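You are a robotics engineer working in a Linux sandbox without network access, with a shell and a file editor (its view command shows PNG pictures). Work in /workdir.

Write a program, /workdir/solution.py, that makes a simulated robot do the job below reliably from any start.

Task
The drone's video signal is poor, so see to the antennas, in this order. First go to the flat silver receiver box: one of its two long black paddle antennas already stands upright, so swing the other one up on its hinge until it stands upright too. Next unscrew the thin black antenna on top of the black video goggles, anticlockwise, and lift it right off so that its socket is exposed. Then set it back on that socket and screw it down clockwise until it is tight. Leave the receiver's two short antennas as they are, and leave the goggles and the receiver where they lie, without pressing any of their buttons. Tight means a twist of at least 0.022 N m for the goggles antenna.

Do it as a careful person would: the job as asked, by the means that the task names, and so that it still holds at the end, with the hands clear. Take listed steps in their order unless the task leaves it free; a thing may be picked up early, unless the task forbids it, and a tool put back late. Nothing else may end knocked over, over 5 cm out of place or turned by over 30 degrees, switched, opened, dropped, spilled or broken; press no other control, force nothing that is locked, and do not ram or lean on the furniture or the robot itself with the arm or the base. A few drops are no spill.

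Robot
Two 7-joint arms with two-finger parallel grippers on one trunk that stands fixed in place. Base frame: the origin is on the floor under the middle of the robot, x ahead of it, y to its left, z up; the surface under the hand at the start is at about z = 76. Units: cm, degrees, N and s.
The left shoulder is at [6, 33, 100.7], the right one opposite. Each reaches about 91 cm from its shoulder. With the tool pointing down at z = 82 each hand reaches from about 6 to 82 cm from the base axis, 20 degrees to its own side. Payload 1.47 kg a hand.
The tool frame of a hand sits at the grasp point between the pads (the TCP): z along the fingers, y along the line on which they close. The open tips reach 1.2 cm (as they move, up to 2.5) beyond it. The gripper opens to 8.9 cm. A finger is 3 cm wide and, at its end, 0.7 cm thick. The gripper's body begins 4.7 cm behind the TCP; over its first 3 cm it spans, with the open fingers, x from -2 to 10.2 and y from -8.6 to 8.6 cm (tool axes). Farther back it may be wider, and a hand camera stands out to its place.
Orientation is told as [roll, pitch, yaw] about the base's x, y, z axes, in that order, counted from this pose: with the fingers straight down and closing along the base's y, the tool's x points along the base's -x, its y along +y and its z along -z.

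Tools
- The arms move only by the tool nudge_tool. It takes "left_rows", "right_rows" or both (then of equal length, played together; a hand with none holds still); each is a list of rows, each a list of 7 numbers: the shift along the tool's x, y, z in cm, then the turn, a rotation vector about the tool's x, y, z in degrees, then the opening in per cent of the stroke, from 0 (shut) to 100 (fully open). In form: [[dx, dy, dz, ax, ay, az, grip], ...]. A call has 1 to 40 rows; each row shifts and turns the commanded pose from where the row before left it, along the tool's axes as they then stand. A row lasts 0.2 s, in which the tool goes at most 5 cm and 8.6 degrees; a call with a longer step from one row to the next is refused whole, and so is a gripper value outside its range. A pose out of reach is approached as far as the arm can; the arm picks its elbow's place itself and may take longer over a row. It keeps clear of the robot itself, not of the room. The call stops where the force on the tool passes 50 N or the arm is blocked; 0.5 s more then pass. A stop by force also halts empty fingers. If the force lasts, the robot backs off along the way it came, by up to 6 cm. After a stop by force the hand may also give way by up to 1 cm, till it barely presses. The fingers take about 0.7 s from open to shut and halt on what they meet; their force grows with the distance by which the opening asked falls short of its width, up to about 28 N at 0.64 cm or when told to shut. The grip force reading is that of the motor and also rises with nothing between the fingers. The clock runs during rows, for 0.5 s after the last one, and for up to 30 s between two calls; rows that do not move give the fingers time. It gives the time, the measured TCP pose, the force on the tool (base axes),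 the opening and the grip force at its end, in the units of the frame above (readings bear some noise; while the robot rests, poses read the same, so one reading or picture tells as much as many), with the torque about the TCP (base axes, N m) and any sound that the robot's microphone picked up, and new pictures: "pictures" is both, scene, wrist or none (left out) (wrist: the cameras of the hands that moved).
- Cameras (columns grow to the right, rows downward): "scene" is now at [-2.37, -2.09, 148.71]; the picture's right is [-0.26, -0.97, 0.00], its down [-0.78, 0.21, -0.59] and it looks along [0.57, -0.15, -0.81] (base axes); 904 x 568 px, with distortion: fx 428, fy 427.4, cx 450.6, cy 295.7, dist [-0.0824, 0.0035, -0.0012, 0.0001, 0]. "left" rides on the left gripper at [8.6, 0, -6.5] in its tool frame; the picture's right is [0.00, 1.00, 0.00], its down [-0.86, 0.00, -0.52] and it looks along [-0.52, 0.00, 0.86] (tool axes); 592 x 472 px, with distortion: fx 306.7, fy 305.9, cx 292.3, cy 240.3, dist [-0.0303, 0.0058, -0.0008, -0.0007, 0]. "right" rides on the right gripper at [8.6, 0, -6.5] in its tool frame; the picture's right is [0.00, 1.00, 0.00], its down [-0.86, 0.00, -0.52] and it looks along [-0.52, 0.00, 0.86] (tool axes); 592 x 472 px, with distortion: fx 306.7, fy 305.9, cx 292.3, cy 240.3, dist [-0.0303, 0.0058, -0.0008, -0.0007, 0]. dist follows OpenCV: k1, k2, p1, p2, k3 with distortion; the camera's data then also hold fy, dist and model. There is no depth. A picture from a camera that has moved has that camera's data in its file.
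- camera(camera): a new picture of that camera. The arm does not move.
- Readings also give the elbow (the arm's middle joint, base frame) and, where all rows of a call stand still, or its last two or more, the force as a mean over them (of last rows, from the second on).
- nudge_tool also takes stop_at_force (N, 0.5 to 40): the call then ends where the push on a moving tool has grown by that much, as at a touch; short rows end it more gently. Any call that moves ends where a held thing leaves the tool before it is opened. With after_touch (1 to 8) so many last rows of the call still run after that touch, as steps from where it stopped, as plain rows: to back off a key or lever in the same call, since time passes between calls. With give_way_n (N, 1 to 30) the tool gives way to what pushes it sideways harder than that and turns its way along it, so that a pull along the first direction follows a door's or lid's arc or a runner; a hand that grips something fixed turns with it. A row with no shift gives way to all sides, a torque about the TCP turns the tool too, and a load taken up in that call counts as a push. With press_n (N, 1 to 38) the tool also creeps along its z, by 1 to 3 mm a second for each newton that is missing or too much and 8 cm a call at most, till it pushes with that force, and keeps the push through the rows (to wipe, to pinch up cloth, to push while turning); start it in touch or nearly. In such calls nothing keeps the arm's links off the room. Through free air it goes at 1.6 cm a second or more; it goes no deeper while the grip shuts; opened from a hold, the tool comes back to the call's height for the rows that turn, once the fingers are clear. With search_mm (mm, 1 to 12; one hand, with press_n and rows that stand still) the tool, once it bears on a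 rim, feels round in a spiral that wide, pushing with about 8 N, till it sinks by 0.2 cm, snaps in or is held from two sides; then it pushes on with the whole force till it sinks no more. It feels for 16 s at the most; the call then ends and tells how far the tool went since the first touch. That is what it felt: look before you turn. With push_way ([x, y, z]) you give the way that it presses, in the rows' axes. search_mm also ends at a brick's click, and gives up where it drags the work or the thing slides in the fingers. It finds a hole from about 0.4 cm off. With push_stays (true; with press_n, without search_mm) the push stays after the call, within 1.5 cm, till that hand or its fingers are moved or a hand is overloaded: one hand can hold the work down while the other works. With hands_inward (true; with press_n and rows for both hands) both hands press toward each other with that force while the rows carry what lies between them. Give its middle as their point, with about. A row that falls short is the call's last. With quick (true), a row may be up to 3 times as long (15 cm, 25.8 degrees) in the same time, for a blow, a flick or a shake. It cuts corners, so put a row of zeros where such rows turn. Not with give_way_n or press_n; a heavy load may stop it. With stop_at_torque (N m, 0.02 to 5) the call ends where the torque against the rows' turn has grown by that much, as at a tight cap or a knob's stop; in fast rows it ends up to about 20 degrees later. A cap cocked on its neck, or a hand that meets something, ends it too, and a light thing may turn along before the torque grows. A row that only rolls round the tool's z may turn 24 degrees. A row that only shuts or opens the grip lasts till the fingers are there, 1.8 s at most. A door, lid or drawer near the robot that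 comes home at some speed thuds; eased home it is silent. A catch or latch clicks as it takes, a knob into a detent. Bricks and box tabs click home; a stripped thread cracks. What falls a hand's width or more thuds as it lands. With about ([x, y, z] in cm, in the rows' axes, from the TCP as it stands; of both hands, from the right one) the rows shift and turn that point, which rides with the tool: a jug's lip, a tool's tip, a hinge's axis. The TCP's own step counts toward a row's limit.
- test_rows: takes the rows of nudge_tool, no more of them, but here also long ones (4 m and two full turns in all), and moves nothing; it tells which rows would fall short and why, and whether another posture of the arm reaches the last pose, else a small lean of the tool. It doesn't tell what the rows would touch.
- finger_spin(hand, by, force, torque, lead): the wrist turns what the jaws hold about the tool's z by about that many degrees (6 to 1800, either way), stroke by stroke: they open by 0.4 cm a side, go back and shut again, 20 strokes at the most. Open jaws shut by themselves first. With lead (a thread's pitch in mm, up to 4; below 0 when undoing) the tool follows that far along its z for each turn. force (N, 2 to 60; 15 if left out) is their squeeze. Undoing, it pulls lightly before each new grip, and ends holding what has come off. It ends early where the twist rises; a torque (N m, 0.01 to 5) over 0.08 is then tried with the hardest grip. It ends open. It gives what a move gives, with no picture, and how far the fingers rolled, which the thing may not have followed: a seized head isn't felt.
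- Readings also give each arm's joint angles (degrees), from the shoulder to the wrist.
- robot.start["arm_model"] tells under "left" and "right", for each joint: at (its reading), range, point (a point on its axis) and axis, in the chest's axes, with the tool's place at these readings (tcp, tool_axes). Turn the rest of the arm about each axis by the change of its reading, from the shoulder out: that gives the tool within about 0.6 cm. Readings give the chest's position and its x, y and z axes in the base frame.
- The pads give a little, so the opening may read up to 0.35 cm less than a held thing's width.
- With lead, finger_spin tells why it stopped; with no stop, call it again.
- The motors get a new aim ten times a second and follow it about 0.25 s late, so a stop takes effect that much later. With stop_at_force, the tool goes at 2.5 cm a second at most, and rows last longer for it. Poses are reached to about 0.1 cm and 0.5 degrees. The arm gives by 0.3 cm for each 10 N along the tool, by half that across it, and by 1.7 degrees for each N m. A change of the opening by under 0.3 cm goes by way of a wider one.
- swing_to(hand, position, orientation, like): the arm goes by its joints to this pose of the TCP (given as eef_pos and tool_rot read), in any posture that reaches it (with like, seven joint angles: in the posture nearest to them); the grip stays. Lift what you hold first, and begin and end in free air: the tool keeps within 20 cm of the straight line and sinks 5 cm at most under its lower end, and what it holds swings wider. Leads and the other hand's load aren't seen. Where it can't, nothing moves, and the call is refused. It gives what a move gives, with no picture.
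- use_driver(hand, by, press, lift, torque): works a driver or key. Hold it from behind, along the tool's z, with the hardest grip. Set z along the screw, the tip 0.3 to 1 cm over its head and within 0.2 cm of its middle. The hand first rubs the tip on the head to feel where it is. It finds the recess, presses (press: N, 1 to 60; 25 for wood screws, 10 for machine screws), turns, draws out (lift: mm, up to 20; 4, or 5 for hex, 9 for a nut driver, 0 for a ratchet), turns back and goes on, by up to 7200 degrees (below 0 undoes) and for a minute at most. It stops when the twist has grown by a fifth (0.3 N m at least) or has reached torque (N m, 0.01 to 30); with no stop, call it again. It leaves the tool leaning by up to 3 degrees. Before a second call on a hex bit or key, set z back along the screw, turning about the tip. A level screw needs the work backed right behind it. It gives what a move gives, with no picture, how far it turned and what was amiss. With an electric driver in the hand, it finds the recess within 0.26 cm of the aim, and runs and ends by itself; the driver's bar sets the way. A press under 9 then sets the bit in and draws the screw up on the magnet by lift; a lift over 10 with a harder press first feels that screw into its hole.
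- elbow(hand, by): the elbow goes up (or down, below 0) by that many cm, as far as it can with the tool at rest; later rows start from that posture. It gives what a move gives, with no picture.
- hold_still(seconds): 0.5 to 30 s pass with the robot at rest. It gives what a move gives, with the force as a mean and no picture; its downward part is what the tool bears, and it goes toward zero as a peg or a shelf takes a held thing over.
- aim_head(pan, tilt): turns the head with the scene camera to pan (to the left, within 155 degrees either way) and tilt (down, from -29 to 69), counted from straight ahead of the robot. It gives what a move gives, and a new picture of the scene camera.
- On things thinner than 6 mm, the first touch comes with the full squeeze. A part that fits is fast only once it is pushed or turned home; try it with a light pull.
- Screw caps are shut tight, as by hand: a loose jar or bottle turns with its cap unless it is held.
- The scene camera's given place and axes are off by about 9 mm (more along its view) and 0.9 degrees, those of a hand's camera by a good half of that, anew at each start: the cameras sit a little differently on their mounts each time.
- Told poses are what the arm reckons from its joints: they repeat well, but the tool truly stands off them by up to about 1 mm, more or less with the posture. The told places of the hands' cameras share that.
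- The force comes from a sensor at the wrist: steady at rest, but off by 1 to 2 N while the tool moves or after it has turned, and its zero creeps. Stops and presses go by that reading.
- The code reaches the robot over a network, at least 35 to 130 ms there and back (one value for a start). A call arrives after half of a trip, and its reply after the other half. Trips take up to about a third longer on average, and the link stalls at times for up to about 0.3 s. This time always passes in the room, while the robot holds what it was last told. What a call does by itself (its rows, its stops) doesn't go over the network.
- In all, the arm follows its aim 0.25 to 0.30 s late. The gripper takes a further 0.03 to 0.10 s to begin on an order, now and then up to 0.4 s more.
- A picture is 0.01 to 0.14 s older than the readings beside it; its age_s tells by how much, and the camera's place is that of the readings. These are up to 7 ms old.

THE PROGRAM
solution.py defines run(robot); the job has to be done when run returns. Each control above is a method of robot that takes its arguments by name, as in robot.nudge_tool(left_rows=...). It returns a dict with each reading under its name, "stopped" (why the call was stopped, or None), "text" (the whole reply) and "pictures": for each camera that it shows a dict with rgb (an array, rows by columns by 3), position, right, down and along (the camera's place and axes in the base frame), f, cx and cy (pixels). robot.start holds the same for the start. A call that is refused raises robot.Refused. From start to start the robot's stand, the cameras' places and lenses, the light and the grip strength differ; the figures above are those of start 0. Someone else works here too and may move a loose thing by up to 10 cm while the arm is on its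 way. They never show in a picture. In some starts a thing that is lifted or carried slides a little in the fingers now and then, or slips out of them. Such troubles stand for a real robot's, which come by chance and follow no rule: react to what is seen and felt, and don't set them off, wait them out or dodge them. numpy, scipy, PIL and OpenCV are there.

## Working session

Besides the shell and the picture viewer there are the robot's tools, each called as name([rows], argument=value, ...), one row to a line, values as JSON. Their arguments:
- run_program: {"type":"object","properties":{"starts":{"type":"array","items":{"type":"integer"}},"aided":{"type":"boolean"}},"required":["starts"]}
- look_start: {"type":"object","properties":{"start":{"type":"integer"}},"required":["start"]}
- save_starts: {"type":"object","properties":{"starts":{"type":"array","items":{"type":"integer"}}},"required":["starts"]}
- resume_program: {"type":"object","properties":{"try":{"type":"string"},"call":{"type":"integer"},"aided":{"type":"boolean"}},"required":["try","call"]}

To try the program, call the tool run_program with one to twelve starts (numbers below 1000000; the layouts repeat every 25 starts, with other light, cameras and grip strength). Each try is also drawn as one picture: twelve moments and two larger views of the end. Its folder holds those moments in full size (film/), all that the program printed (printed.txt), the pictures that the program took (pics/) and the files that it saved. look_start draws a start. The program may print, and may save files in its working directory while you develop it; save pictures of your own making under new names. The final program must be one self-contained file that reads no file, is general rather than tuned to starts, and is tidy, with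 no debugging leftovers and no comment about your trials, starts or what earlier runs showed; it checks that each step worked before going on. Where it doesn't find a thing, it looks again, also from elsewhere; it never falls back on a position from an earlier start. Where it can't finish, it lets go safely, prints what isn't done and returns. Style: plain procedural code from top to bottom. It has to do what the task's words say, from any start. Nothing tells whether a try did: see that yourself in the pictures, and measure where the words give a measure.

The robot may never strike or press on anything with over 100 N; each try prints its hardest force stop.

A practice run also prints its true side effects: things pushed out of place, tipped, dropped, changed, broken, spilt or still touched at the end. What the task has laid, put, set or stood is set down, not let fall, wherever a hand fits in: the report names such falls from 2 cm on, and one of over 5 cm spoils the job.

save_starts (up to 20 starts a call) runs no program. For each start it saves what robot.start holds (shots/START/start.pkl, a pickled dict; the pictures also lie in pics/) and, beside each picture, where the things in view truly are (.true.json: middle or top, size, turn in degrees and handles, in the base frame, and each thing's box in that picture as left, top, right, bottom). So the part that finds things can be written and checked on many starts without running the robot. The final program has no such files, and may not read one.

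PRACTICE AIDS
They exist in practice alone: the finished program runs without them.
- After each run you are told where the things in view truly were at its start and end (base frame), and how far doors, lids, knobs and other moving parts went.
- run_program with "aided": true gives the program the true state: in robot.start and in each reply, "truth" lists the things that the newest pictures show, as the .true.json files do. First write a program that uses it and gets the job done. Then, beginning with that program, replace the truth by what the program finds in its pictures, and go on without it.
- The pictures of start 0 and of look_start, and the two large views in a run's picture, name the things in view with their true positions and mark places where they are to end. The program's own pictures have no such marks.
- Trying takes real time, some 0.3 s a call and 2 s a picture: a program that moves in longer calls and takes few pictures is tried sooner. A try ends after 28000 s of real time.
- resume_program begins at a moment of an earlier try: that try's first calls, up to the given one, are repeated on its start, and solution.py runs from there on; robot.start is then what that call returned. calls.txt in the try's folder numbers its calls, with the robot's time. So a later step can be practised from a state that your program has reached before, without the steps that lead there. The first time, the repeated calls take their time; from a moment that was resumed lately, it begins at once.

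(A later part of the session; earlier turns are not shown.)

run_program(starts=[3,7,8,9,10,11,12,13], aided=true)

```text
start 3: the program ran to its end; ended at 338 s after 212 calls; force stops 0; side effects: none; picture: runs/012_start3/film.png
truly, at the start (base frame, cm): first receiver paddle antenna middle [68.6, 26.1, 78.7], turned to 13.7 degrees (shut 14.0, open 90.0); video goggles middle [53.1, -32.3, 80.3], turned -79.0 degrees; goggles antenna middle [59.1, -26.6, 88.5], turned -79.0 degrees; goggles search button middle [58.4, -25.5, 84.3], slid to -0.0 (shut 0.0, open 0.1); first goggles side strap middle [39.6, -26.2, 77.7], its own corners [[45.1, -25.1, 79.5], [43.8, -25.2, 81.6], [35.7, -31.9, 76.3], [38.1, -31.9, 76.3]], 59% lying open; goggles top strap middle [42.6, -34.0, 80.2], its own corners [[44.8, -34.6, 84.3], [44.7, -32.2, 84.3], [39.7, -33.6, 76.3], [40.2, -35.9, 76.3]], 61% lying open; goggles band down button middle [60.3, -34.2, 84.2], slid to -0.0 (shut 0.0, open 0.1); goggles head pad middle [37.7, -34.9, 76.3], turned -87.0 degrees; front right motor middle [73.7, -27.3, 97.0], turned to -0.0 degrees (shut 0.0, open 360.0); second goggles side strap middle [42.4, -42.1, 77.4], its own corners [[47.1, -42.7, 81.5], [48.5, -41.7, 79.8], [38.5, -37.7, 76.3], [36.2, -38.2, 76.3]], 76% lying open; camera power button middle [73.1, -7.7, 90.6], slid to -0.0 (shut 0.0, open 0.1); camera record button middle [70.9, -2.3, 90.6], slid to -0.0 (shut 0.0, open 0.1); action camera middle [73.1, -4.3, 90.1], turned -90.0 degrees; transmitter power button middle [73.2, -23.3, 81.7], slid to -0.0 (shut 0.0, open 0.1); transmitter bind button middle [73.6, -22.0, 81.7], slid to -0.0 (shut 0.0, open 0.1); transmitter beeper button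 middle [74.0, -20.7, 81.7], slid to -0.0 (shut 0.0, open 0.1)
truly, at the end (base frame, cm): first receiver paddle antenna middle [66.4, 19.7, 83.7], turned to 89.3 degrees (shut 14.0, open 90.0); video goggles middle [52.5, -32.6, 80.3], turned -78.0 degrees; action camera middle [73.1, -4.3, 90.1], turned -90.0 degrees; goggles antenna middle [57.4, -26.6, 88.5], turned 42.0 degrees; goggles search button middle [57.6, -25.7, 84.3], slid to -0.0 (shut 0.0, open 0.1); front right motor middle [73.7, -27.3, 97.0], turned to -0.0 degrees (shut 0.0, open 360.0); transmitter calibrate button middle [74.4, -19.3, 81.7], slid to -0.0 (shut 0.0, open 0.1); transmitter beeper button middle [74.0, -20.7, 81.7], slid to -0.0 (shut 0.0, open 0.1); goggles top strap middle [42.6, -34.2, 80.0], its own corners [[44.3, -35.2, 84.3], [44.2, -32.8, 84.3], [39.7, -33.6, 76.3], [40.2, -35.9, 76.3]], 54% lying open; transmitter bind button middle [73.6, -22.0, 81.7], slid to -0.0 (shut 0.0, open 0.1); transmitter power button middle [73.2, -23.3, 81.7], slid to -0.0 (shut 0.0, open 0.1); throttle stick middle [79.2, -17.0, 82.8], turned to -25.0 degrees (shut -25.0, open 25.0); goggles band down button middle [59.7, -34.4, 84.2], slid to -0.0 (shut 0.0, open 0.1); first goggles side strap middle [39.3, -26.3, 77.6], its own corners [[44.4, -25.7, 79.5], [43.1, -25.7, 81.6], [35.7, -31.9, 76.3], [38.1, -31.9, 76.3]], 66% lying open; goggles channel down button middle [60.1, -35.9, 84.2], slid to -0.0 (shut 0.0, open 0.1); goggles head pad middle [37.7, -34.9, 76.3], turned -87.0 degrees
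truly, parts that move: first receiver paddle antenna turns from 14 (shut) to 90 (open) degrees: 13.7 at the start, 13.7 to 89.3 on the way, 89.3 at the end; goggles search button slides from 0 (shut) to 1 (open) mm: -0 at the start, -0 to -0 on the way, -0 at the end; goggles band down button slides from 0 (shut) to 1 (open) mm: -0 at the start, -0 to -0 on the way, -0 at the end; front right motor turns from 0 (shut) to 360 (open) degrees: -0 at the start, -0 to -0 on the way, -0 at the end; camera power button slides from 0 (shut) to 1 (open) mm: -0 at the start, -0 to -0 on the way, -0 at the end; camera record button slides from 0 (shut) to 1 (open) mm: -0 at the start, -0 to -0 on the way, -0 at the end; transmitter power button slides from 0 (shut) to 1 (open) mm: -0 at the start, -0 to -0 on the way, -0 at the end; transmitter bind button slides from 0 (shut) to 1 (open) mm: -0 at the start, -0 to -0 on the way, -0 at the end
The antenna is tight at 0.037 N m. 542.7998254669862

start 7: the program ran to its end; ended at 327 s after 199 calls; force stops 0; side effects: none; picture: runs/012_start7/film.png
truly, at the start (base frame, cm): first receiver paddle antenna middle [63.6, 31.1, 78.7], turned to 13.7 degrees (shut 14.0, open 90.0); video goggles middle [48.1, -27.3, 80.3], turned -79.0 degrees; goggles antenna middle [54.1, -21.6, 88.5], turned -79.0 degrees; goggles search button middle [53.4, -20.5, 84.3], slid to -0.0 (shut 0.0, open 0.1); front left motor middle [68.7, 23.7, 97.0], turned to -0.0 degrees (shut 0.0, open 360.0); second receiver paddle antenna middle [62.7, 22.0, 83.9], turned to 90.0 degrees (shut 13.0, open 90.0); goggles power button middle [54.1, -23.8, 84.2], slid to -0.0 (shut 0.0, open 0.1); goggles channel up button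 middle [54.4, -25.0, 84.2], slid to -0.0 (shut 0.0, open 0.1); video receiver middle [56.0, 20.6, 77.0], turned -66.0 degrees; goggles band up button middle [54.7, -26.1, 84.2], slid to -0.0 (shut 0.0, open 0.1); first receiver stub antenna middle [56.7, 26.8, 77.2], turned to -0.0 degrees (shut 0.0, open 90.0); receiver power switch middle [52.9, 15.0, 77.1], slid to 0.0 (shut 0.0, open 0.7); goggles menu button middle [54.9, -27.2, 84.2], slid to -0.0 (shut 0.0, open 0.1); goggles band down button middle [55.3, -29.2, 84.2], slid to -0.0 (shut 0.0, open 0.1); front right motor middle [68.7, -22.3, 97.0], turned to -0.0 degrees (shut 0.0, open 360.0); goggles channel down button middle [55.6, -30.7, 84.2], slid to -0.0 (shut 0.0, open 0.1)
truly, at the end (base frame, cm): first receiver paddle antenna middle [61.4, 24.8, 83.7], turned to 89.1 degrees (shut 14.0, open 90.0); video goggles middle [48.0, -27.3, 80.3], turned -79.0 degrees; goggles antenna middle [53.0, -21.5, 88.5], turned 43.0 degrees; goggles search button middle [53.2, -20.5, 84.3], slid to -0.0 (shut 0.0, open 0.1); goggles power button middle [54.0, -23.9, 84.2], slid to -0.0 (shut 0.0, open 0.1); front right motor middle [68.7, -22.3, 97.0], turned to -0.0 degrees (shut 0.0, open 360.0); goggles top strap middle [37.6, -29.0, 80.2], its own corners [[39.7, -29.7, 84.3], [39.6, -27.3, 84.3], [34.7, -28.6, 76.3], [35.2, -30.9, 76.3]], 58% lying open; transmitter calibrate button middle [69.4, -14.3, 81.7], slid to -0.0 (shut 0.0, open 0.1); transmitter beeper button middle [69.0, -15.7, 81.7], slid to -0.0 (shut 0.0, open 0.1); transmitter bind button middle [68.6, -17.0, 81.7], slid to -0.0 (shut 0.0, open 0.1); goggles band down button middle [55.1, -29.3, 84.2], slid to -0.0 (shut 0.0, open 0.1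); goggles channel down button middle [55.4, -30.8, 84.2], slid to -0.0 (shut 0.0, open 0.1); transmitter power button middle [68.2, -18.3, 81.7], slid to -0.0 (shut 0.0, open 0.1); throttle stick middle [74.2, -12.0, 82.8], turned to -25.0 degrees (shut -25.0, open 25.0); second goggles side strap middle [37.4, -37.2, 77.3], its own corners [[41.9, -37.8, 81.4], [43.3, -36.8, 79.7], [33.5, -32.7, 76.3], [31.2, -33.2, 76.3]], 77% lying open; first goggles side strap middle [34.6, -21.2, 77.7], its own corners [[40.0, -20.2, 79.5], [38.7, -20.2, 81.6], [30.7, -26.9, 76.3], [33.1, -26.9, 76.3]], 60% lying open
truly, parts that move: first receiver paddle antenna turns from 14 (shut) to 90 (open) degrees: 13.7 at the start, 13.7 to 89.1 on the way, 89.1 at the end; goggles search button slides from 0 (shut) to 1 (open) mm: -0 at the start, -0 to -0 on the way, -0 at the end; front left motor turns from 0 (shut) to 360 (open) degrees: -0 at the start, -0 to -0 on the way, -0 at the end; second receiver paddle antenna turns from 13 (shut) to 90 (open) degrees: 90 at the start, 90 to 90 on the way, 90 at the end; goggles power button slides from 0 (shut) to 1 (open) mm: -0 at the start, -0 to -0 on the way, -0 at the end; goggles channel up button slides from 0 (shut) to 1 (open) mm: -0 at the start, -0 to -0 on the way, -0 at the end; goggles band up button slides from 0 (shut) to 1 (open) mm: -0 at the start, -0 to -0 on the way, -0 at the end; first receiver stub antenna turns from 0 (shut) to 90 (open) degrees: -0 at the start, -0 to -0 on the way, -0 at the end
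The antenna is tight at 0.050 N m. 543.0996509329091

start 8: the program ran to its end; ended at 314 s after 190 calls; force stops 0; side effects: none; picture: runs/012_start8/film.png
truly, at the start (base frame, cm): first receiver paddle antenna middle [68.6, 31.1, 78.7], turned to 13.7 degrees (shut 14.0, open 90.0); video goggles middle [53.1, -27.3, 80.3], turned -79.0 degrees; goggles antenna middle [59.1, -21.6, 88.5], turned -79.0 degrees; goggles search button middle [58.4, -20.5, 84.3], slid to -0.0 (shut 0.0, open 0.1); first goggles side strap middle [39.6, -21.2, 77.7], its own corners [[45.1, -20.1, 79.5], [43.8, -20.2, 81.6], [35.7, -26.9, 76.3], [38.1, -26.9, 76.3]], 59% lying open; goggles top strap middle [42.6, -29.0, 80.2], its own corners [[44.8, -29.6, 84.3], [44.7, -27.2, 84.3], [39.7, -28.6, 76.3], [40.2, -30.9, 76.3]], 61% lying open; goggles channel up button middle [59.4, -25.0, 84.2], slid to -0.0 (shut 0.0, open 0.1); goggles band up button middle [59.7, -26.1, 84.2], slid to -0.0 (shut 0.0, open 0.1); goggles band down button middle [60.3, -29.2, 84.2], slid to -0.0 (shut 0.0, open 0.1); goggles channel down button middle [60.6, -30.7, 84.2], slid to -0.0 (shut 0.0, open 0.1); goggles head pad middle [37.7, -29.9, 76.3], turned -87.0 degrees; second goggles side strap middle [42.4, -37.1, 77.4], its own corners [[47.1, -37.7, 81.5], [48.5, -36.7, 79.8], [38.5, -32.7, 76.3], [36.2, -33.2, 76.3]], 76% lying open; camera power button middle [73.1, -2.7, 90.6], slid to -0.0 (shut 0.0, open 0.1); camera record button middle [70.9, 2.7, 90.6], slid to -0.0 (shut 0.0, open 0.1); action camera middle [73.1, 0.7, 90.1], turned -90.0 degrees; transmitter power button middle [73.2, -18.3, 81.7], slid to -0.0 (shut 0.0, open 0.1)
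truly, at the end (base frame, cm): first receiver paddle antenna middle [66.5, 24.7, 83.7], turned to 89.5 degrees (shut 14.0, open 90.0); video goggles middle [53.1, -27.1, 80.3], turned -79.0 degrees; goggles antenna middle [58.1, -21.2, 88.5], turned 45.0 degrees; goggles search button middle [58.4, -20.3, 84.3], slid to -0.0 (shut 0.0, open 0.1); front right motor middle [73.7, -22.3, 97.0], turned to -0.0 degrees (shut 0.0, open 360.0); goggles top strap middle [42.7, -28.8, 80.2], its own corners [[44.8, -29.4, 84.3], [44.7, -27.0, 84.3], [39.7, -28.4, 76.3], [40.3, -30.7, 76.3]], 62% lying open; transmitter calibrate button middle [74.4, -14.3, 81.7], slid to -0.0 (shut 0.0, open 0.1); transmitter beeper button middle [74.0, -15.7, 81.7], slid to -0.0 (shut 0.0, open 0.1); transmitter bind button middle [73.6, -17.0, 81.7], slid to -0.0 (shut 0.0, open 0.1); transmitter power button middle [73.2, -18.3, 81.7], slid to -0.0 (shut 0.0, open 0.1); goggles band down button middle [60.3, -29.0, 84.2], slid to -0.0 (shut 0.0, open 0.1); throttle stick middle [79.2, -12.0, 82.8], turned to -25.0 degrees (shut -25.0, open 25.0); goggles channel down button middle [60.6, -30.5, 84.2], slid to -0.0 (shut 0.0, open 0.1); goggles head pad middle [37.8, -29.8, 76.3], turned -85.0 degrees; first goggles side strap middle [39.6, -21.1, 77.7], its own corners [[45.1, -19.9, 79.5], [43.8, -20.0, 81.6], [35.7, -26.9, 76.3], [38.1, -26.8, 76.3]], 60% lying open; second goggles side strap middle [42.6, -37.1, 77.4], its own corners [[47.1, -37.5, 81.5], [48.5, -36.5, 79.8], [38.7, -32.6, 76.3], [36.4, -33.2, 76.3]], 76% lying open
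truly, parts that move: first receiver paddle antenna turns from 14 (shut) to 90 (open) degrees: 13.7 at the start, 13.7 to 89.5 on the way, 89.5 at the end; goggles search button slides from 0 (shut) to 1 (open) mm: -0 at the start, -0 to -0 on the way, -0 at the end; goggles channel up button slides from 0 (shut) to 1 (open) mm: -0 at the start, -0 to -0 on the way, -0 at the end; goggles band up button slides from 0 (shut) to 1 (open) mm: -0 at the start, -0 to -0 on the way, -0 at the end; goggles band down button slides from 0 (shut) to 1 (open) mm: -0 at the start, -0 to -0 on the way, -0 at the end; goggles channel down button slides from 0 (shut) to 1 (open) mm: -0 at the start, -0 to -0 on the way, -0 at the end; camera power button slides from 0 (shut) to 1 (open) mm: -0 at the start, -0 to -0 on the way, -0 at the end; camera record button slides from 0 (shut) to 1 (open) mm: -0 at the start, -0 to -0 on the way, -0 at the end
The antenna is tight at 0.107 N m. 542.9003490670909

start 9: the program ran to its end; ended at 316 s after 200 calls; force stops 0; side effects: none; picture: runs/012_start9/film.png
truly, at the start (base frame, cm): first receiver paddle antenna middle [68.6, 26.1, 78.7], turned to 13.7 degrees (shut 14.0, open 90.0); video goggles middle [53.1, -32.3, 80.3], turned -79.0 degrees; goggles antenna middle [59.1, -26.6, 88.5], turned -79.0 degrees; first goggles side strap middle [39.6, -26.2, 77.7], its own corners [[45.1, -25.1, 79.5], [43.8, -25.2, 81.6], [35.7, -31.9, 76.3], [38.1, -31.9, 76.3]], 59% lying open; front left motor middle [73.7, 18.7, 97.0], turned to -0.0 degrees (shut 0.0, open 360.0); goggles search button middle [58.4, -25.5, 84.3], slid to -0.0 (shut 0.0, open 0.1); second receiver paddle antenna middle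 [67.7, 17.0, 83.9], turned to 90.0 degrees (shut 13.0, open 90.0); goggles top strap middle [42.6, -34.0, 80.2], its own corners [[44.8, -34.6, 84.3], [44.7, -32.2, 84.3], [39.7, -33.6, 76.3], [40.2, -35.9, 76.3]], 61% lying open; video receiver middle [61.0, 15.6, 77.0], turned -66.0 degrees; first receiver stub antenna middle [61.7, 21.8, 77.2], turned to -0.0 degrees (shut 0.0, open 90.0); goggles head pad middle [37.7, -34.9, 76.3], turned -87.0 degrees; camera record button middle [70.9, -2.3, 90.6], slid to -0.0 (shut 0.0, open 0.1); second receiver stub antenna middle [66.2, 12.1, 77.2], turned to -0.0 degrees (shut 0.0, open 90.0); camera power button middle [73.1, -7.7, 90.6], slid to -0.0 (shut 0.0, open 0.1); goggles channel down button middle [60.6, -35.7, 84.2], slid to -0.0 (shut 0.0, open 0.1); action camera middle [73.1, -4.3, 90.1], turned -90.0 degrees
truly, at the end (base frame, cm): first receiver paddle antenna middle [66.4, 19.7, 83.7], turned to 89.1 degrees (shut 14.0, open 90.0); video goggles middle [53.2, -31.7, 80.3], turned -78.0 degrees; action camera middle [73.1, -4.3, 90.1], turned -90.0 degrees; goggles antenna middle [58.1, -25.8, 88.5], turned 44.0 degrees; goggles search button middle [58.3, -24.8, 84.3], slid to -0.0 (shut 0.0, open 0.1); front right motor middle [73.7, -27.3, 97.0], turned to -0.0 degrees (shut 0.0, open 360.0); goggles top strap middle [42.6, -33.7, 80.2], its own corners [[44.9, -34.2, 84.3], [44.8, -31.8, 84.3], [39.8, -33.4, 76.3], [40.3, -35.7, 76.3]], 62% lying open; transmitter calibrate button middle [74.4, -19.3, 81.7], slid to -0.0 (shut 0.0, open 0.1); transmitter beeper button middle [74.0, -20.7, 81.7], slid to -0.0 (shut 0.0, open 0.1); transmitter bind button middle [73.6, -22.0, 81.7], slid to -0.0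 (shut 0.0, open 0.1); transmitter power button middle [73.2, -23.3, 81.7], slid to -0.0 (shut 0.0, open 0.1); goggles band down button middle [60.4, -33.5, 84.2], slid to -0.0 (shut 0.0, open 0.1); throttle stick middle [79.2, -17.0, 82.8], turned to -25.0 degrees (shut -25.0, open 25.0); first goggles side strap middle [39.6, -26.1, 77.7], its own corners [[45.1, -24.7, 79.5], [43.8, -24.8, 81.6], [35.7, -31.9, 76.3], [38.1, -31.8, 76.3]], 62% lying open; goggles channel down button middle [60.7, -35.0, 84.2], slid to -0.0 (shut 0.0, open 0.1); goggles head pad middle [37.8, -34.8, 76.3], turned -85.0 degrees
truly, parts that move: first receiver paddle antenna turns from 14 (shut) to 90 (open) degrees: 13.7 at the start, 13.7 to 89.1 on the way, 89.1 at the end; front left motor turns from 0 (shut) to 360 (open) degrees: -0 at the start, -0 to -0 on the way, -0 at the end; goggles search button slides from 0 (shut) to 1 (open) mm: -0 at the start, -0 to -0 on the way, -0 at the end; second receiver paddle antenna turns from 13 (shut) to 90 (open) degrees: 90 at the start, 90 to 90 on the way, 90 at the end; first receiver stub antenna turns from 0 (shut) to 90 (open) degrees: -0 at the start, -0 to -0 on the way, -0 at the end; camera record button slides from 0 (shut) to 1 (open) mm: -0 at the start, -0 to -0 on the way, -0 at the end; second receiver stub antenna turns from 0 (shut) to 90 (open) degrees: -0 at the start, -0 to -0 on the way, -0 at the end; camera power button slides from 0 (shut) to 1 (open) mm: -0 at the start, -0 to -0 on the way, -0 at the end
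The antenna is tight at 0.060 N m. 543.1001745330138

start 10: the program ran to its end; ended at 300 s after 181 calls; force stops 0; side effects: none; picture: runs/012_start10/film.png
truly, at the start (base frame, cm): first receiver paddle antenna middle [63.6, 31.1, 78.7], turned to 13.7 degrees (shut 14.0, open 90.0); video goggles middle [48.1, -27.3, 80.3], turned -79.0 degrees; goggles antenna middle [54.1, -21.6, 88.5], turned -79.0 degrees; front left motor middle [68.7, 23.7, 97.0], turned to -0.0 degrees (shut 0.0, open 360.0); second receiver paddle antenna middle [62.7, 22.0, 83.9], turned to 90.0 degrees (shut 13.0, open 90.0); goggles search button middle [53.4, -20.5, 84.3], slid to -0.0 (shut 0.0, open 0.1); first receiver stub antenna middle [56.7, 26.8, 77.2], turned to -0.0 degrees (shut 0.0, open 90.0); video receiver middle [56.0, 20.6, 77.0], turned -66.0 degrees; goggles channel up button middle [54.4, -25.0, 84.2], slid to -0.0 (shut 0.0, open 0.1); goggles menu button middle [54.9, -27.2, 84.2], slid to -0.0 (shut 0.0, open 0.1); front right motor middle [68.7, -22.3, 97.0], turned to -0.0 degrees (shut 0.0, open 360.0); goggles band down button middle [55.3, -29.2, 84.2], slid to -0.0 (shut 0.0, open 0.1); second receiver stub antenna middle [61.2, 17.1, 77.2], turned to -0.0 degrees (shut 0.0, open 90.0); goggles channel down button middle [55.6, -30.7, 84.2], slid to -0.0 (shut 0.0, open 0.1); goggles top strap middle [37.6, -29.0, 80.2], its own corners [[39.8, -29.6, 84.3], [39.7, -27.2, 84.3], [34.7, -28.6, 76.3], [35.2, -30.9, 76.3]], 61% lying open; first goggles side strap middle [34.6, -21.2, 77.7], its own corners [[40.1, -20.1, 79.5], [38.8, -20.2, 81.6], [30.7, -26.9, 76.3], [33.1, -26.9, 76.3]], 59% lying open
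truly, at the end (base frame, cm): first receiver paddle antenna middle [61.4, 24.8, 83.7], turned to 89.3 degrees (shut 14.0, open 90.0); video goggles middle [48.2, -27.1, 80.3], turned -80.0 degrees; action camera middle [68.1, 0.7, 90.1], turned -90.0 degrees; goggles antenna middle [53.3, -21.4, 88.5], turned 46.0 degrees; goggles search button middle [53.6, -20.4, 84.3], slid to -0.0 (shut 0.0, open 0.1); front right motor middle [68.7, -22.3, 97.0], turned to -0.0 degrees (shut 0.0, open 360.0); goggles channel up button middle [54.5, -24.9, 84.2], slid to -0.0 (shut 0.0, open 0.1); goggles band up button middle [54.8, -26.1, 84.2], slid to -0.0 (shut 0.0, open 0.1); goggles top strap middle [37.7, -28.7, 80.2], its own corners [[39.8, -29.3, 84.3], [39.8, -26.9, 84.3], [34.7, -28.4, 76.3], [35.3, -30.8, 76.3]], 63% lying open; transmitter calibrate button middle [69.4, -14.3, 81.7], slid to -0.0 (shut 0.0, open 0.1); transmitter beeper button middle [69.0, -15.7, 81.7], slid to -0.0 (shut 0.0, open 0.1); transmitter bind button middle [68.6, -17.0, 81.7], slid to -0.0 (shut 0.0, open 0.1); goggles band down button middle [55.3, -29.2, 84.2], slid to -0.0 (shut 0.0, open 0.1); transmitter power button middle [68.2, -18.3, 81.7], slid to -0.0 (shut 0.0, open 0.1); goggles channel down button middle [55.6, -30.7, 84.2], slid to -0.0 (shut 0.0, open 0.1); throttle stick middle [74.2, -12.0, 82.8], turned to -25.0 degrees (shut -25.0, open 25.0)
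truly, parts that move: first receiver paddle antenna turns from 14 (shut) to 90 (open) degrees: 13.7 at the start, 13.7 to 89.3 on the way, 89.3 at the end; front left motor turns from 0 (shut) to 360 (open) degrees: -0 at the start, -0 to -0 on the way, -0 at the end; second receiver paddle antenna turns from 13 (shut) to 90 (open) degrees: 90 at the start, 90 to 90 on the way, 90 at the end; goggles search button slides from 0 (shut) to 1 (open) mm: -0 at the start, -0 to -0 on the way, -0 at the end; first receiver stub antenna turns from 0 (shut) to 90 (open) degrees: -0 at the start, -0 to -0 on the way, -0 at the end; goggles channel up button slides from 0 (shut) to 1 (open) mm: -0 at the start, -0 to -0 on the way, -0 at the end; goggles menu button slides from 0 (shut) to 1 (open) mm: -0 at the start, -0 to -0 on the way, -0 at the end; front right motor turns from 0 (shut) to 360 (open) degrees: -0 at the start, -0 to -0 on the way, -0 at the end
The antenna is tight at 0.097 N m. 541.5

start 11: the program ran to its end; ended at 298 s after 181 calls; force stops 0; side effects: none; picture: runs/012_start11/film.png
truly, at the start (base frame, cm): first receiver paddle antenna middle [63.6, 26.1, 78.7], turned to 13.7 degrees (shut 14.0, open 90.0); video goggles middle [48.1, -32.3, 80.3], turned -79.0 degrees; goggles antenna middle [54.1, -26.6, 88.5], turned -79.0 degrees; goggles search button middle [53.4, -25.5, 84.3], slid to -0.0 (shut 0.0, open 0.1); goggles power button middle [54.1, -28.8, 84.2], slid to -0.0 (shut 0.0, open 0.1); goggles channel up button middle [54.4, -30.0, 84.2], slid to -0.0 (shut 0.0, open 0.1); goggles band up button middle [54.7, -31.1, 84.2], slid to -0.0 (shut 0.0, open 0.1); goggles menu button middle [54.9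, -32.2, 84.2], slid to -0.0 (shut 0.0, open 0.1); first goggles side strap middle [34.6, -26.2, 77.7], its own corners [[40.1, -25.1, 79.5], [38.8, -25.2, 81.6], [30.7, -31.9, 76.3], [33.1, -31.9, 76.3]], 59% lying open; goggles band down button middle [55.3, -34.2, 84.2], slid to -0.0 (shut 0.0, open 0.1); goggles top strap middle [37.6, -34.0, 80.2], its own corners [[39.8, -34.6, 84.3], [39.7, -32.2, 84.3], [34.7, -33.6, 76.3], [35.2, -35.9, 76.3]], 61% lying open; front right motor middle [68.7, -27.3, 97.0], turned to -0.0 degrees (shut 0.0, open 360.0); goggles channel down button middle [55.6, -35.7, 84.2], slid to -0.0 (shut 0.0, open 0.1); front left motor middle [68.7, 18.7, 97.0], turned to -0.0 degrees (shut 0.0, open 360.0); camera power button middle [68.1, -7.7, 90.6], slid to -0.0 (shut 0.0, open 0.1); second receiver paddle antenna middle [62.7, 17.0, 83.9], turned to 90.0 degrees (shut 13.0, open 90.0)
truly, at the end (base frame, cm): first receiver paddle antenna middle [61.4, 19.8, 83.7], turned to 89.2 degrees (shut 14.0, open 90.0); video goggles middle [48.0, -32.0, 80.3], turned -73.0 degrees; goggles antenna middle [52.4, -25.6, 88.5], turned 46.0 degrees; goggles search button middle [52.5, -24.7, 84.3], slid to -0.0 (shut 0.0, open 0.1); front right motor middle [68.7, -27.3, 97.0], turned to -0.0 degrees (shut 0.0, open 360.0); goggles top strap middle [37.6, -34.3, 80.1], its own corners [[40.0, -35.2, 84.3], [39.7, -32.9, 84.3], [34.7, -33.6, 76.3], [35.2, -35.9, 76.3]], 60% lying open; transmitter calibrate button middle [69.4, -19.3, 81.7], slid to -0.0 (shut 0.0, open 0.1); transmitter beeper button middle [69.0, -20.7, 81.7], slid to -0.0 (shut 0.0, open 0.1); transmitter bind button middle [68.6, -22.0, 81.7], slid to -0.0 (shut 0.0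, open 0.1); transmitter power button middle [68.2, -23.3, 81.7], slid to -0.0 (shut 0.0, open 0.1); goggles band down button middle [55.4, -33.2, 84.2], slid to -0.0 (shut 0.0, open 0.1); goggles channel down button middle [55.8, -34.6, 84.2], slid to -0.0 (shut 0.0, open 0.1); throttle stick middle [74.2, -17.0, 82.8], turned to -25.0 degrees (shut -25.0, open 25.0); first goggles side strap middle [34.3, -26.4, 77.6], its own corners [[39.3, -25.8, 79.5], [38.0, -25.9, 81.6], [30.7, -31.9, 76.3], [33.1, -31.9, 76.3]], 69% lying open; yaw gimbal middle [75.1, -17.3, 81.2], turned to 0.0 degrees (shut 0.0, open 25.0); second receiver paddle antenna middle [62.7, 16.6, 83.9], turned to 90.0 degrees (shut 13.0, open 90.0)
truly, parts that move: first receiver paddle antenna turns from 14 (shut) to 90 (open) degrees: 13.7 at the start, 13.7 to 89.2 on the way, 89.2 at the end; goggles search button slides from 0 (shut) to 1 (open) mm: -0 at the start, -0 to -0 on the way, -0 at the end; goggles power button slides from 0 (shut) to 1 (open) mm: -0 at the start, -0 to -0 on the way, -0 at the end; goggles channel up button slides from 0 (shut) to 1 (open) mm: -0 at the start, -0 to -0 on the way, -0 at the end; goggles band up button slides from 0 (shut) to 1 (open) mm: -0 at the start, -0 to -0 on the way, -0 at the end; goggles menu button slides from 0 (shut) to 1 (open) mm: -0 at the start, -0 to -0 on the way, -0 at the end; goggles band down button slides from 0 (shut) to 1 (open) mm: -0 at the start, -0 to -0 on the way, -0 at the end; front right motor turns from 0 (shut) to 360 (open) degrees: -0 at the start, -0 to -0 on the way, -0 at the end
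The antenna is tight at 0.047 N m. 541.2

start 12: the program ran to its end; ended at 328 s after 190 calls; force stops 0; side effects: none; picture: runs/012_start12/film.png
truly, at the start (base frame, cm): first receiver paddle antenna middle [68.6, 26.1, 78.7], turned to 13.7 degrees (shut 14.0, open 90.0); video goggles middle [53.1, -32.3, 80.3], turned -79.0 degrees; goggles antenna middle [59.1, -26.6, 88.5], turned -79.0 degrees; goggles search button middle [58.4, -25.5, 84.3], slid to -0.0 (shut 0.0, open 0.1); first goggles side strap middle [39.6, -26.2, 77.7], its own corners [[45.1, -25.1, 79.5], [43.8, -25.2, 81.6], [35.7, -31.9, 76.3], [38.1, -31.9, 76.3]], 59% lying open; goggles top strap middle [42.6, -34.0, 80.2], its own corners [[44.8, -34.6, 84.3], [44.7, -32.2, 84.3], [39.7, -33.6, 76.3], [40.2, -35.9, 76.3]], 61% lying open; front left motor middle [73.7, 18.7, 97.0], turned to -0.0 degrees (shut 0.0, open 360.0); second receiver paddle antenna middle [67.7, 17.0, 83.9], turned to 90.0 degrees (shut 13.0, open 90.0); first receiver stub antenna middle [61.7, 21.8, 77.2], turned to -0.0 degrees (shut 0.0, open 90.0); video receiver middle [61.0, 15.6, 77.0], turned -66.0 degrees; goggles band down button middle [60.3, -34.2, 84.2], slid to -0.0 (shut 0.0, open 0.1); goggles channel down button middle [60.6, -35.7, 84.2], slid to -0.0 (shut 0.0, open 0.1); goggles head pad middle [37.7, -34.9, 76.3], turned -87.0 degrees; front right motor middle [73.7, -27.3, 97.0], turned to -0.0 degrees (shut 0.0, open 360.0); second receiver stub antenna middle [66.2, 12.1, 77.2], turned to -0.0 degrees (shut 0.0, open 90.0); second goggles side strap middle [42.4, -42.1, 77.4], its own corners [[47.1, -42.7, 81.5], [48.5, -41.7, 79.8], [38.5, -37.7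, 76.3], [36.2, -38.2, 76.3]], 76% lying open
truly, at the end (base frame, cm): first receiver paddle antenna middle [66.4, 19.8, 83.7], turned to 89.8 degrees (shut 14.0, open 90.0); video goggles middle [52.9, -32.3, 80.3], turned -77.0 degrees; action camera middle [73.1, -4.3, 90.1], turned -90.0 degrees; goggles antenna middle [57.7, -26.3, 88.5], turned 45.0 degrees; goggles search button middle [57.9, -25.4, 84.3], slid to -0.0 (shut 0.0, open 0.1); front right motor middle [73.7, -27.3, 97.0], turned to -0.0 degrees (shut 0.0, open 360.0); transmitter calibrate button middle [74.4, -19.3, 81.7], slid to -0.0 (shut 0.0, open 0.1); goggles top strap middle [42.6, -34.1, 80.1], its own corners [[44.7, -34.9, 84.3], [44.5, -32.5, 84.3], [39.7, -33.6, 76.3], [40.2, -35.9, 76.3]], 57% lying open; transmitter beeper button middle [74.0, -20.7, 81.7], slid to -0.0 (shut 0.0, open 0.1); transmitter bind button middle [73.6, -22.0, 81.7], slid to -0.0 (shut 0.0, open 0.1); transmitter power button middle [73.2, -23.3, 81.7], slid to -0.0 (shut 0.0, open 0.1); goggles band down button middle [60.1, -34.0, 84.2], slid to -0.0 (shut 0.0, open 0.1); throttle stick middle [79.2, -17.0, 82.8], turned to -25.0 degrees (shut -25.0, open 25.0); first goggles side strap middle [39.5, -26.3, 77.7], its own corners [[44.7, -25.4, 79.5], [43.4, -25.5, 81.6], [35.7, -31.9, 76.3], [38.1, -31.9, 76.3]], 63% lying open; goggles channel down button middle [60.4, -35.5, 84.2], slid to -0.0 (shut 0.0, open 0.1); goggles head pad middle [37.7, -34.9, 76.3], turned -87.0 degrees
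truly, parts that move: first receiver paddle antenna turns from 14 (shut) to 90 (open) degrees: 13.7 at the start, 13.7 to 89.8 on the way, 89.8 at the end; goggles search button slides from 0 (shut) to 1 (open) mm: -0 at the start, -0 to -0 on the way, -0 at the end; front left motor turns from 0 (shut) to 360 (open) degrees: -0 at the start, -0 to -0 on the way, -0 at the end; second receiver paddle antenna turns from 13 (shut) to 90 (open) degrees: 90 at the start, 90 to 90 on the way, 90 at the end; first receiver stub antenna turns from 0 (shut) to 90 (open) degrees: -0 at the start, -0 to -0 on the way, -0 at the end; goggles band down button slides from 0 (shut) to 1 (open) mm: -0 at the start, -0 to -0 on the way, -0 at the end; goggles channel down button slides from 0 (shut) to 1 (open) mm: -0 at the start, -0 to -0 on the way, -0 at the end; front right motor turns from 0 (shut) to 360 (open) degrees: -0 at the start, -0 to -0 on the way, -0 at the end
The antenna is tight at 0.097 N m. 541.1

start 13: the program ran to its end; ended at 293 s after 181 calls; force stops 0; side effects: none; picture: runs/012_start13/film.png
truly, at the start (base frame, cm): first receiver paddle antenna middle [63.6, 31.1, 78.7], turned to 13.7 degrees (shut 14.0, open 90.0); video goggles middle [48.1, -27.3, 80.3], turned -79.0 degrees; goggles antenna middle [54.1, -21.6, 88.5], turned -79.0 degrees; goggles search button middle [53.4, -20.5, 84.3], slid to -0.0 (shut 0.0, open 0.1); goggles power button middle [54.1, -23.8, 84.2], slid to -0.0 (shut 0.0, open 0.1); goggles channel up button middle [54.4, -25.0, 84.2], slid to -0.0 (shut 0.0, open 0.1); goggles band up button middle [54.7, -26.1, 84.2], slid to -0.0 (shut 0.0, open 0.1); goggles menu button middle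 [54.9, -27.2, 84.2], slid to -0.0 (shut 0.0, open 0.1); goggles band down button middle [55.3, -29.2, 84.2], slid to -0.0 (shut 0.0, open 0.1); first goggles side strap middle [34.6, -21.2, 77.7], its own corners [[40.1, -20.1, 79.5], [38.8, -20.2, 81.6], [30.7, -26.9, 76.3], [33.1, -26.9, 76.3]], 59% lying open; goggles channel down button middle [55.6, -30.7, 84.2], slid to -0.0 (shut 0.0, open 0.1); goggles top strap middle [37.6, -29.0, 80.2], its own corners [[39.8, -29.6, 84.3], [39.7, -27.2, 84.3], [34.7, -28.6, 76.3], [35.2, -30.9, 76.3]], 61% lying open; camera power button middle [68.1, -2.7, 90.6], slid to -0.0 (shut 0.0, open 0.1); camera record button middle [65.9, 2.7, 90.6], slid to -0.0 (shut 0.0, open 0.1); action camera middle [68.1, 0.7, 90.1], turned -90.0 degrees; front left motor middle [68.7, 23.7, 97.0], turned to -0.0 degrees (shut 0.0, open 360.0)
truly, at the end (base frame, cm): first receiver paddle antenna middle [61.3, 24.7, 83.7], turned to 89.4 degrees (shut 14.0, open 90.0); video goggles middle [48.2, -27.1, 80.3], turned -76.0 degrees; action camera middle [68.1, 0.7, 90.1], turned -90.0 degrees; goggles antenna middle [52.9, -21.0, 88.5], turned 51.0 degrees; goggles search button middle [53.1, -20.0, 84.3], slid to -0.0 (shut 0.0, open 0.1); goggles power button middle [54.0, -23.3, 84.2], slid to -0.0 (shut 0.0, open 0.1); goggles channel up button middle [54.4, -24.5, 84.2], slid to -0.0 (shut 0.0, open 0.1); front right motor middle [68.7, -22.3, 97.0], turned to -0.0 degrees (shut 0.0, open 360.0); goggles band up button middle [54.7, -25.6, 84.2], slid to -0.0 (shut 0.0, open 0.1); goggles top strap middle [37.6, -29.1, 80.2], its own corners [[40.0, -29.8, 84.3], [39.8, -27.4, 84.3], [34.7, -28.6, 76.3], [35.2, -30.9, 76.3]],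 61% lying open; transmitter calibrate button middle [69.4, -14.3, 81.7], slid to -0.0 (shut 0.0, open 0.1); transmitter beeper button middle [69.0, -15.7, 81.7], slid to -0.0 (shut 0.0, open 0.1); transmitter bind button middle [68.6, -17.0, 81.7], slid to -0.0 (shut 0.0, open 0.1); transmitter power button middle [68.2, -18.3, 81.7], slid to -0.0 (shut 0.0, open 0.1); goggles band down button middle [55.5, -28.6, 84.2], slid to -0.0 (shut 0.0, open 0.1); goggles channel down button middle [55.8, -30.1, 84.2], slid to -0.0 (shut 0.0, open 0.1)
truly, parts that move: first receiver paddle antenna turns from 14 (shut) to 90 (open) degrees: 13.7 at the start, 13.7 to 89.4 on the way, 89.4 at the end; goggles search button slides from 0 (shut) to 1 (open) mm: -0 at the start, -0 to -0 on the way, -0 at the end; goggles power button slides from 0 (shut) to 1 (open) mm: -0 at the start, -0 to -0 on the way, -0 at the end; goggles channel up button slides from 0 (shut) to 1 (open) mm: -0 at the start, -0 to -0 on the way, -0 at the end; goggles band up button slides from 0 (shut) to 1 (open) mm: -0 at the start, -0 to -0 on the way, -0 at the end; goggles menu button slides from 0 (shut) to 1 (open) mm: -0 at the start, -0 to -0 on the way, -0 at the end; goggles band down button slides from 0 (shut) to 1 (open) mm: -0 at the start, -0 to -0 on the way, -0 at the end; goggles channel down button slides from 0 (shut) to 1 (open) mm: -0 at the start, -0 to -0 on the way, -0 at the end
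The antenna is tight at 0.030 N m. 535.3998254669862
```

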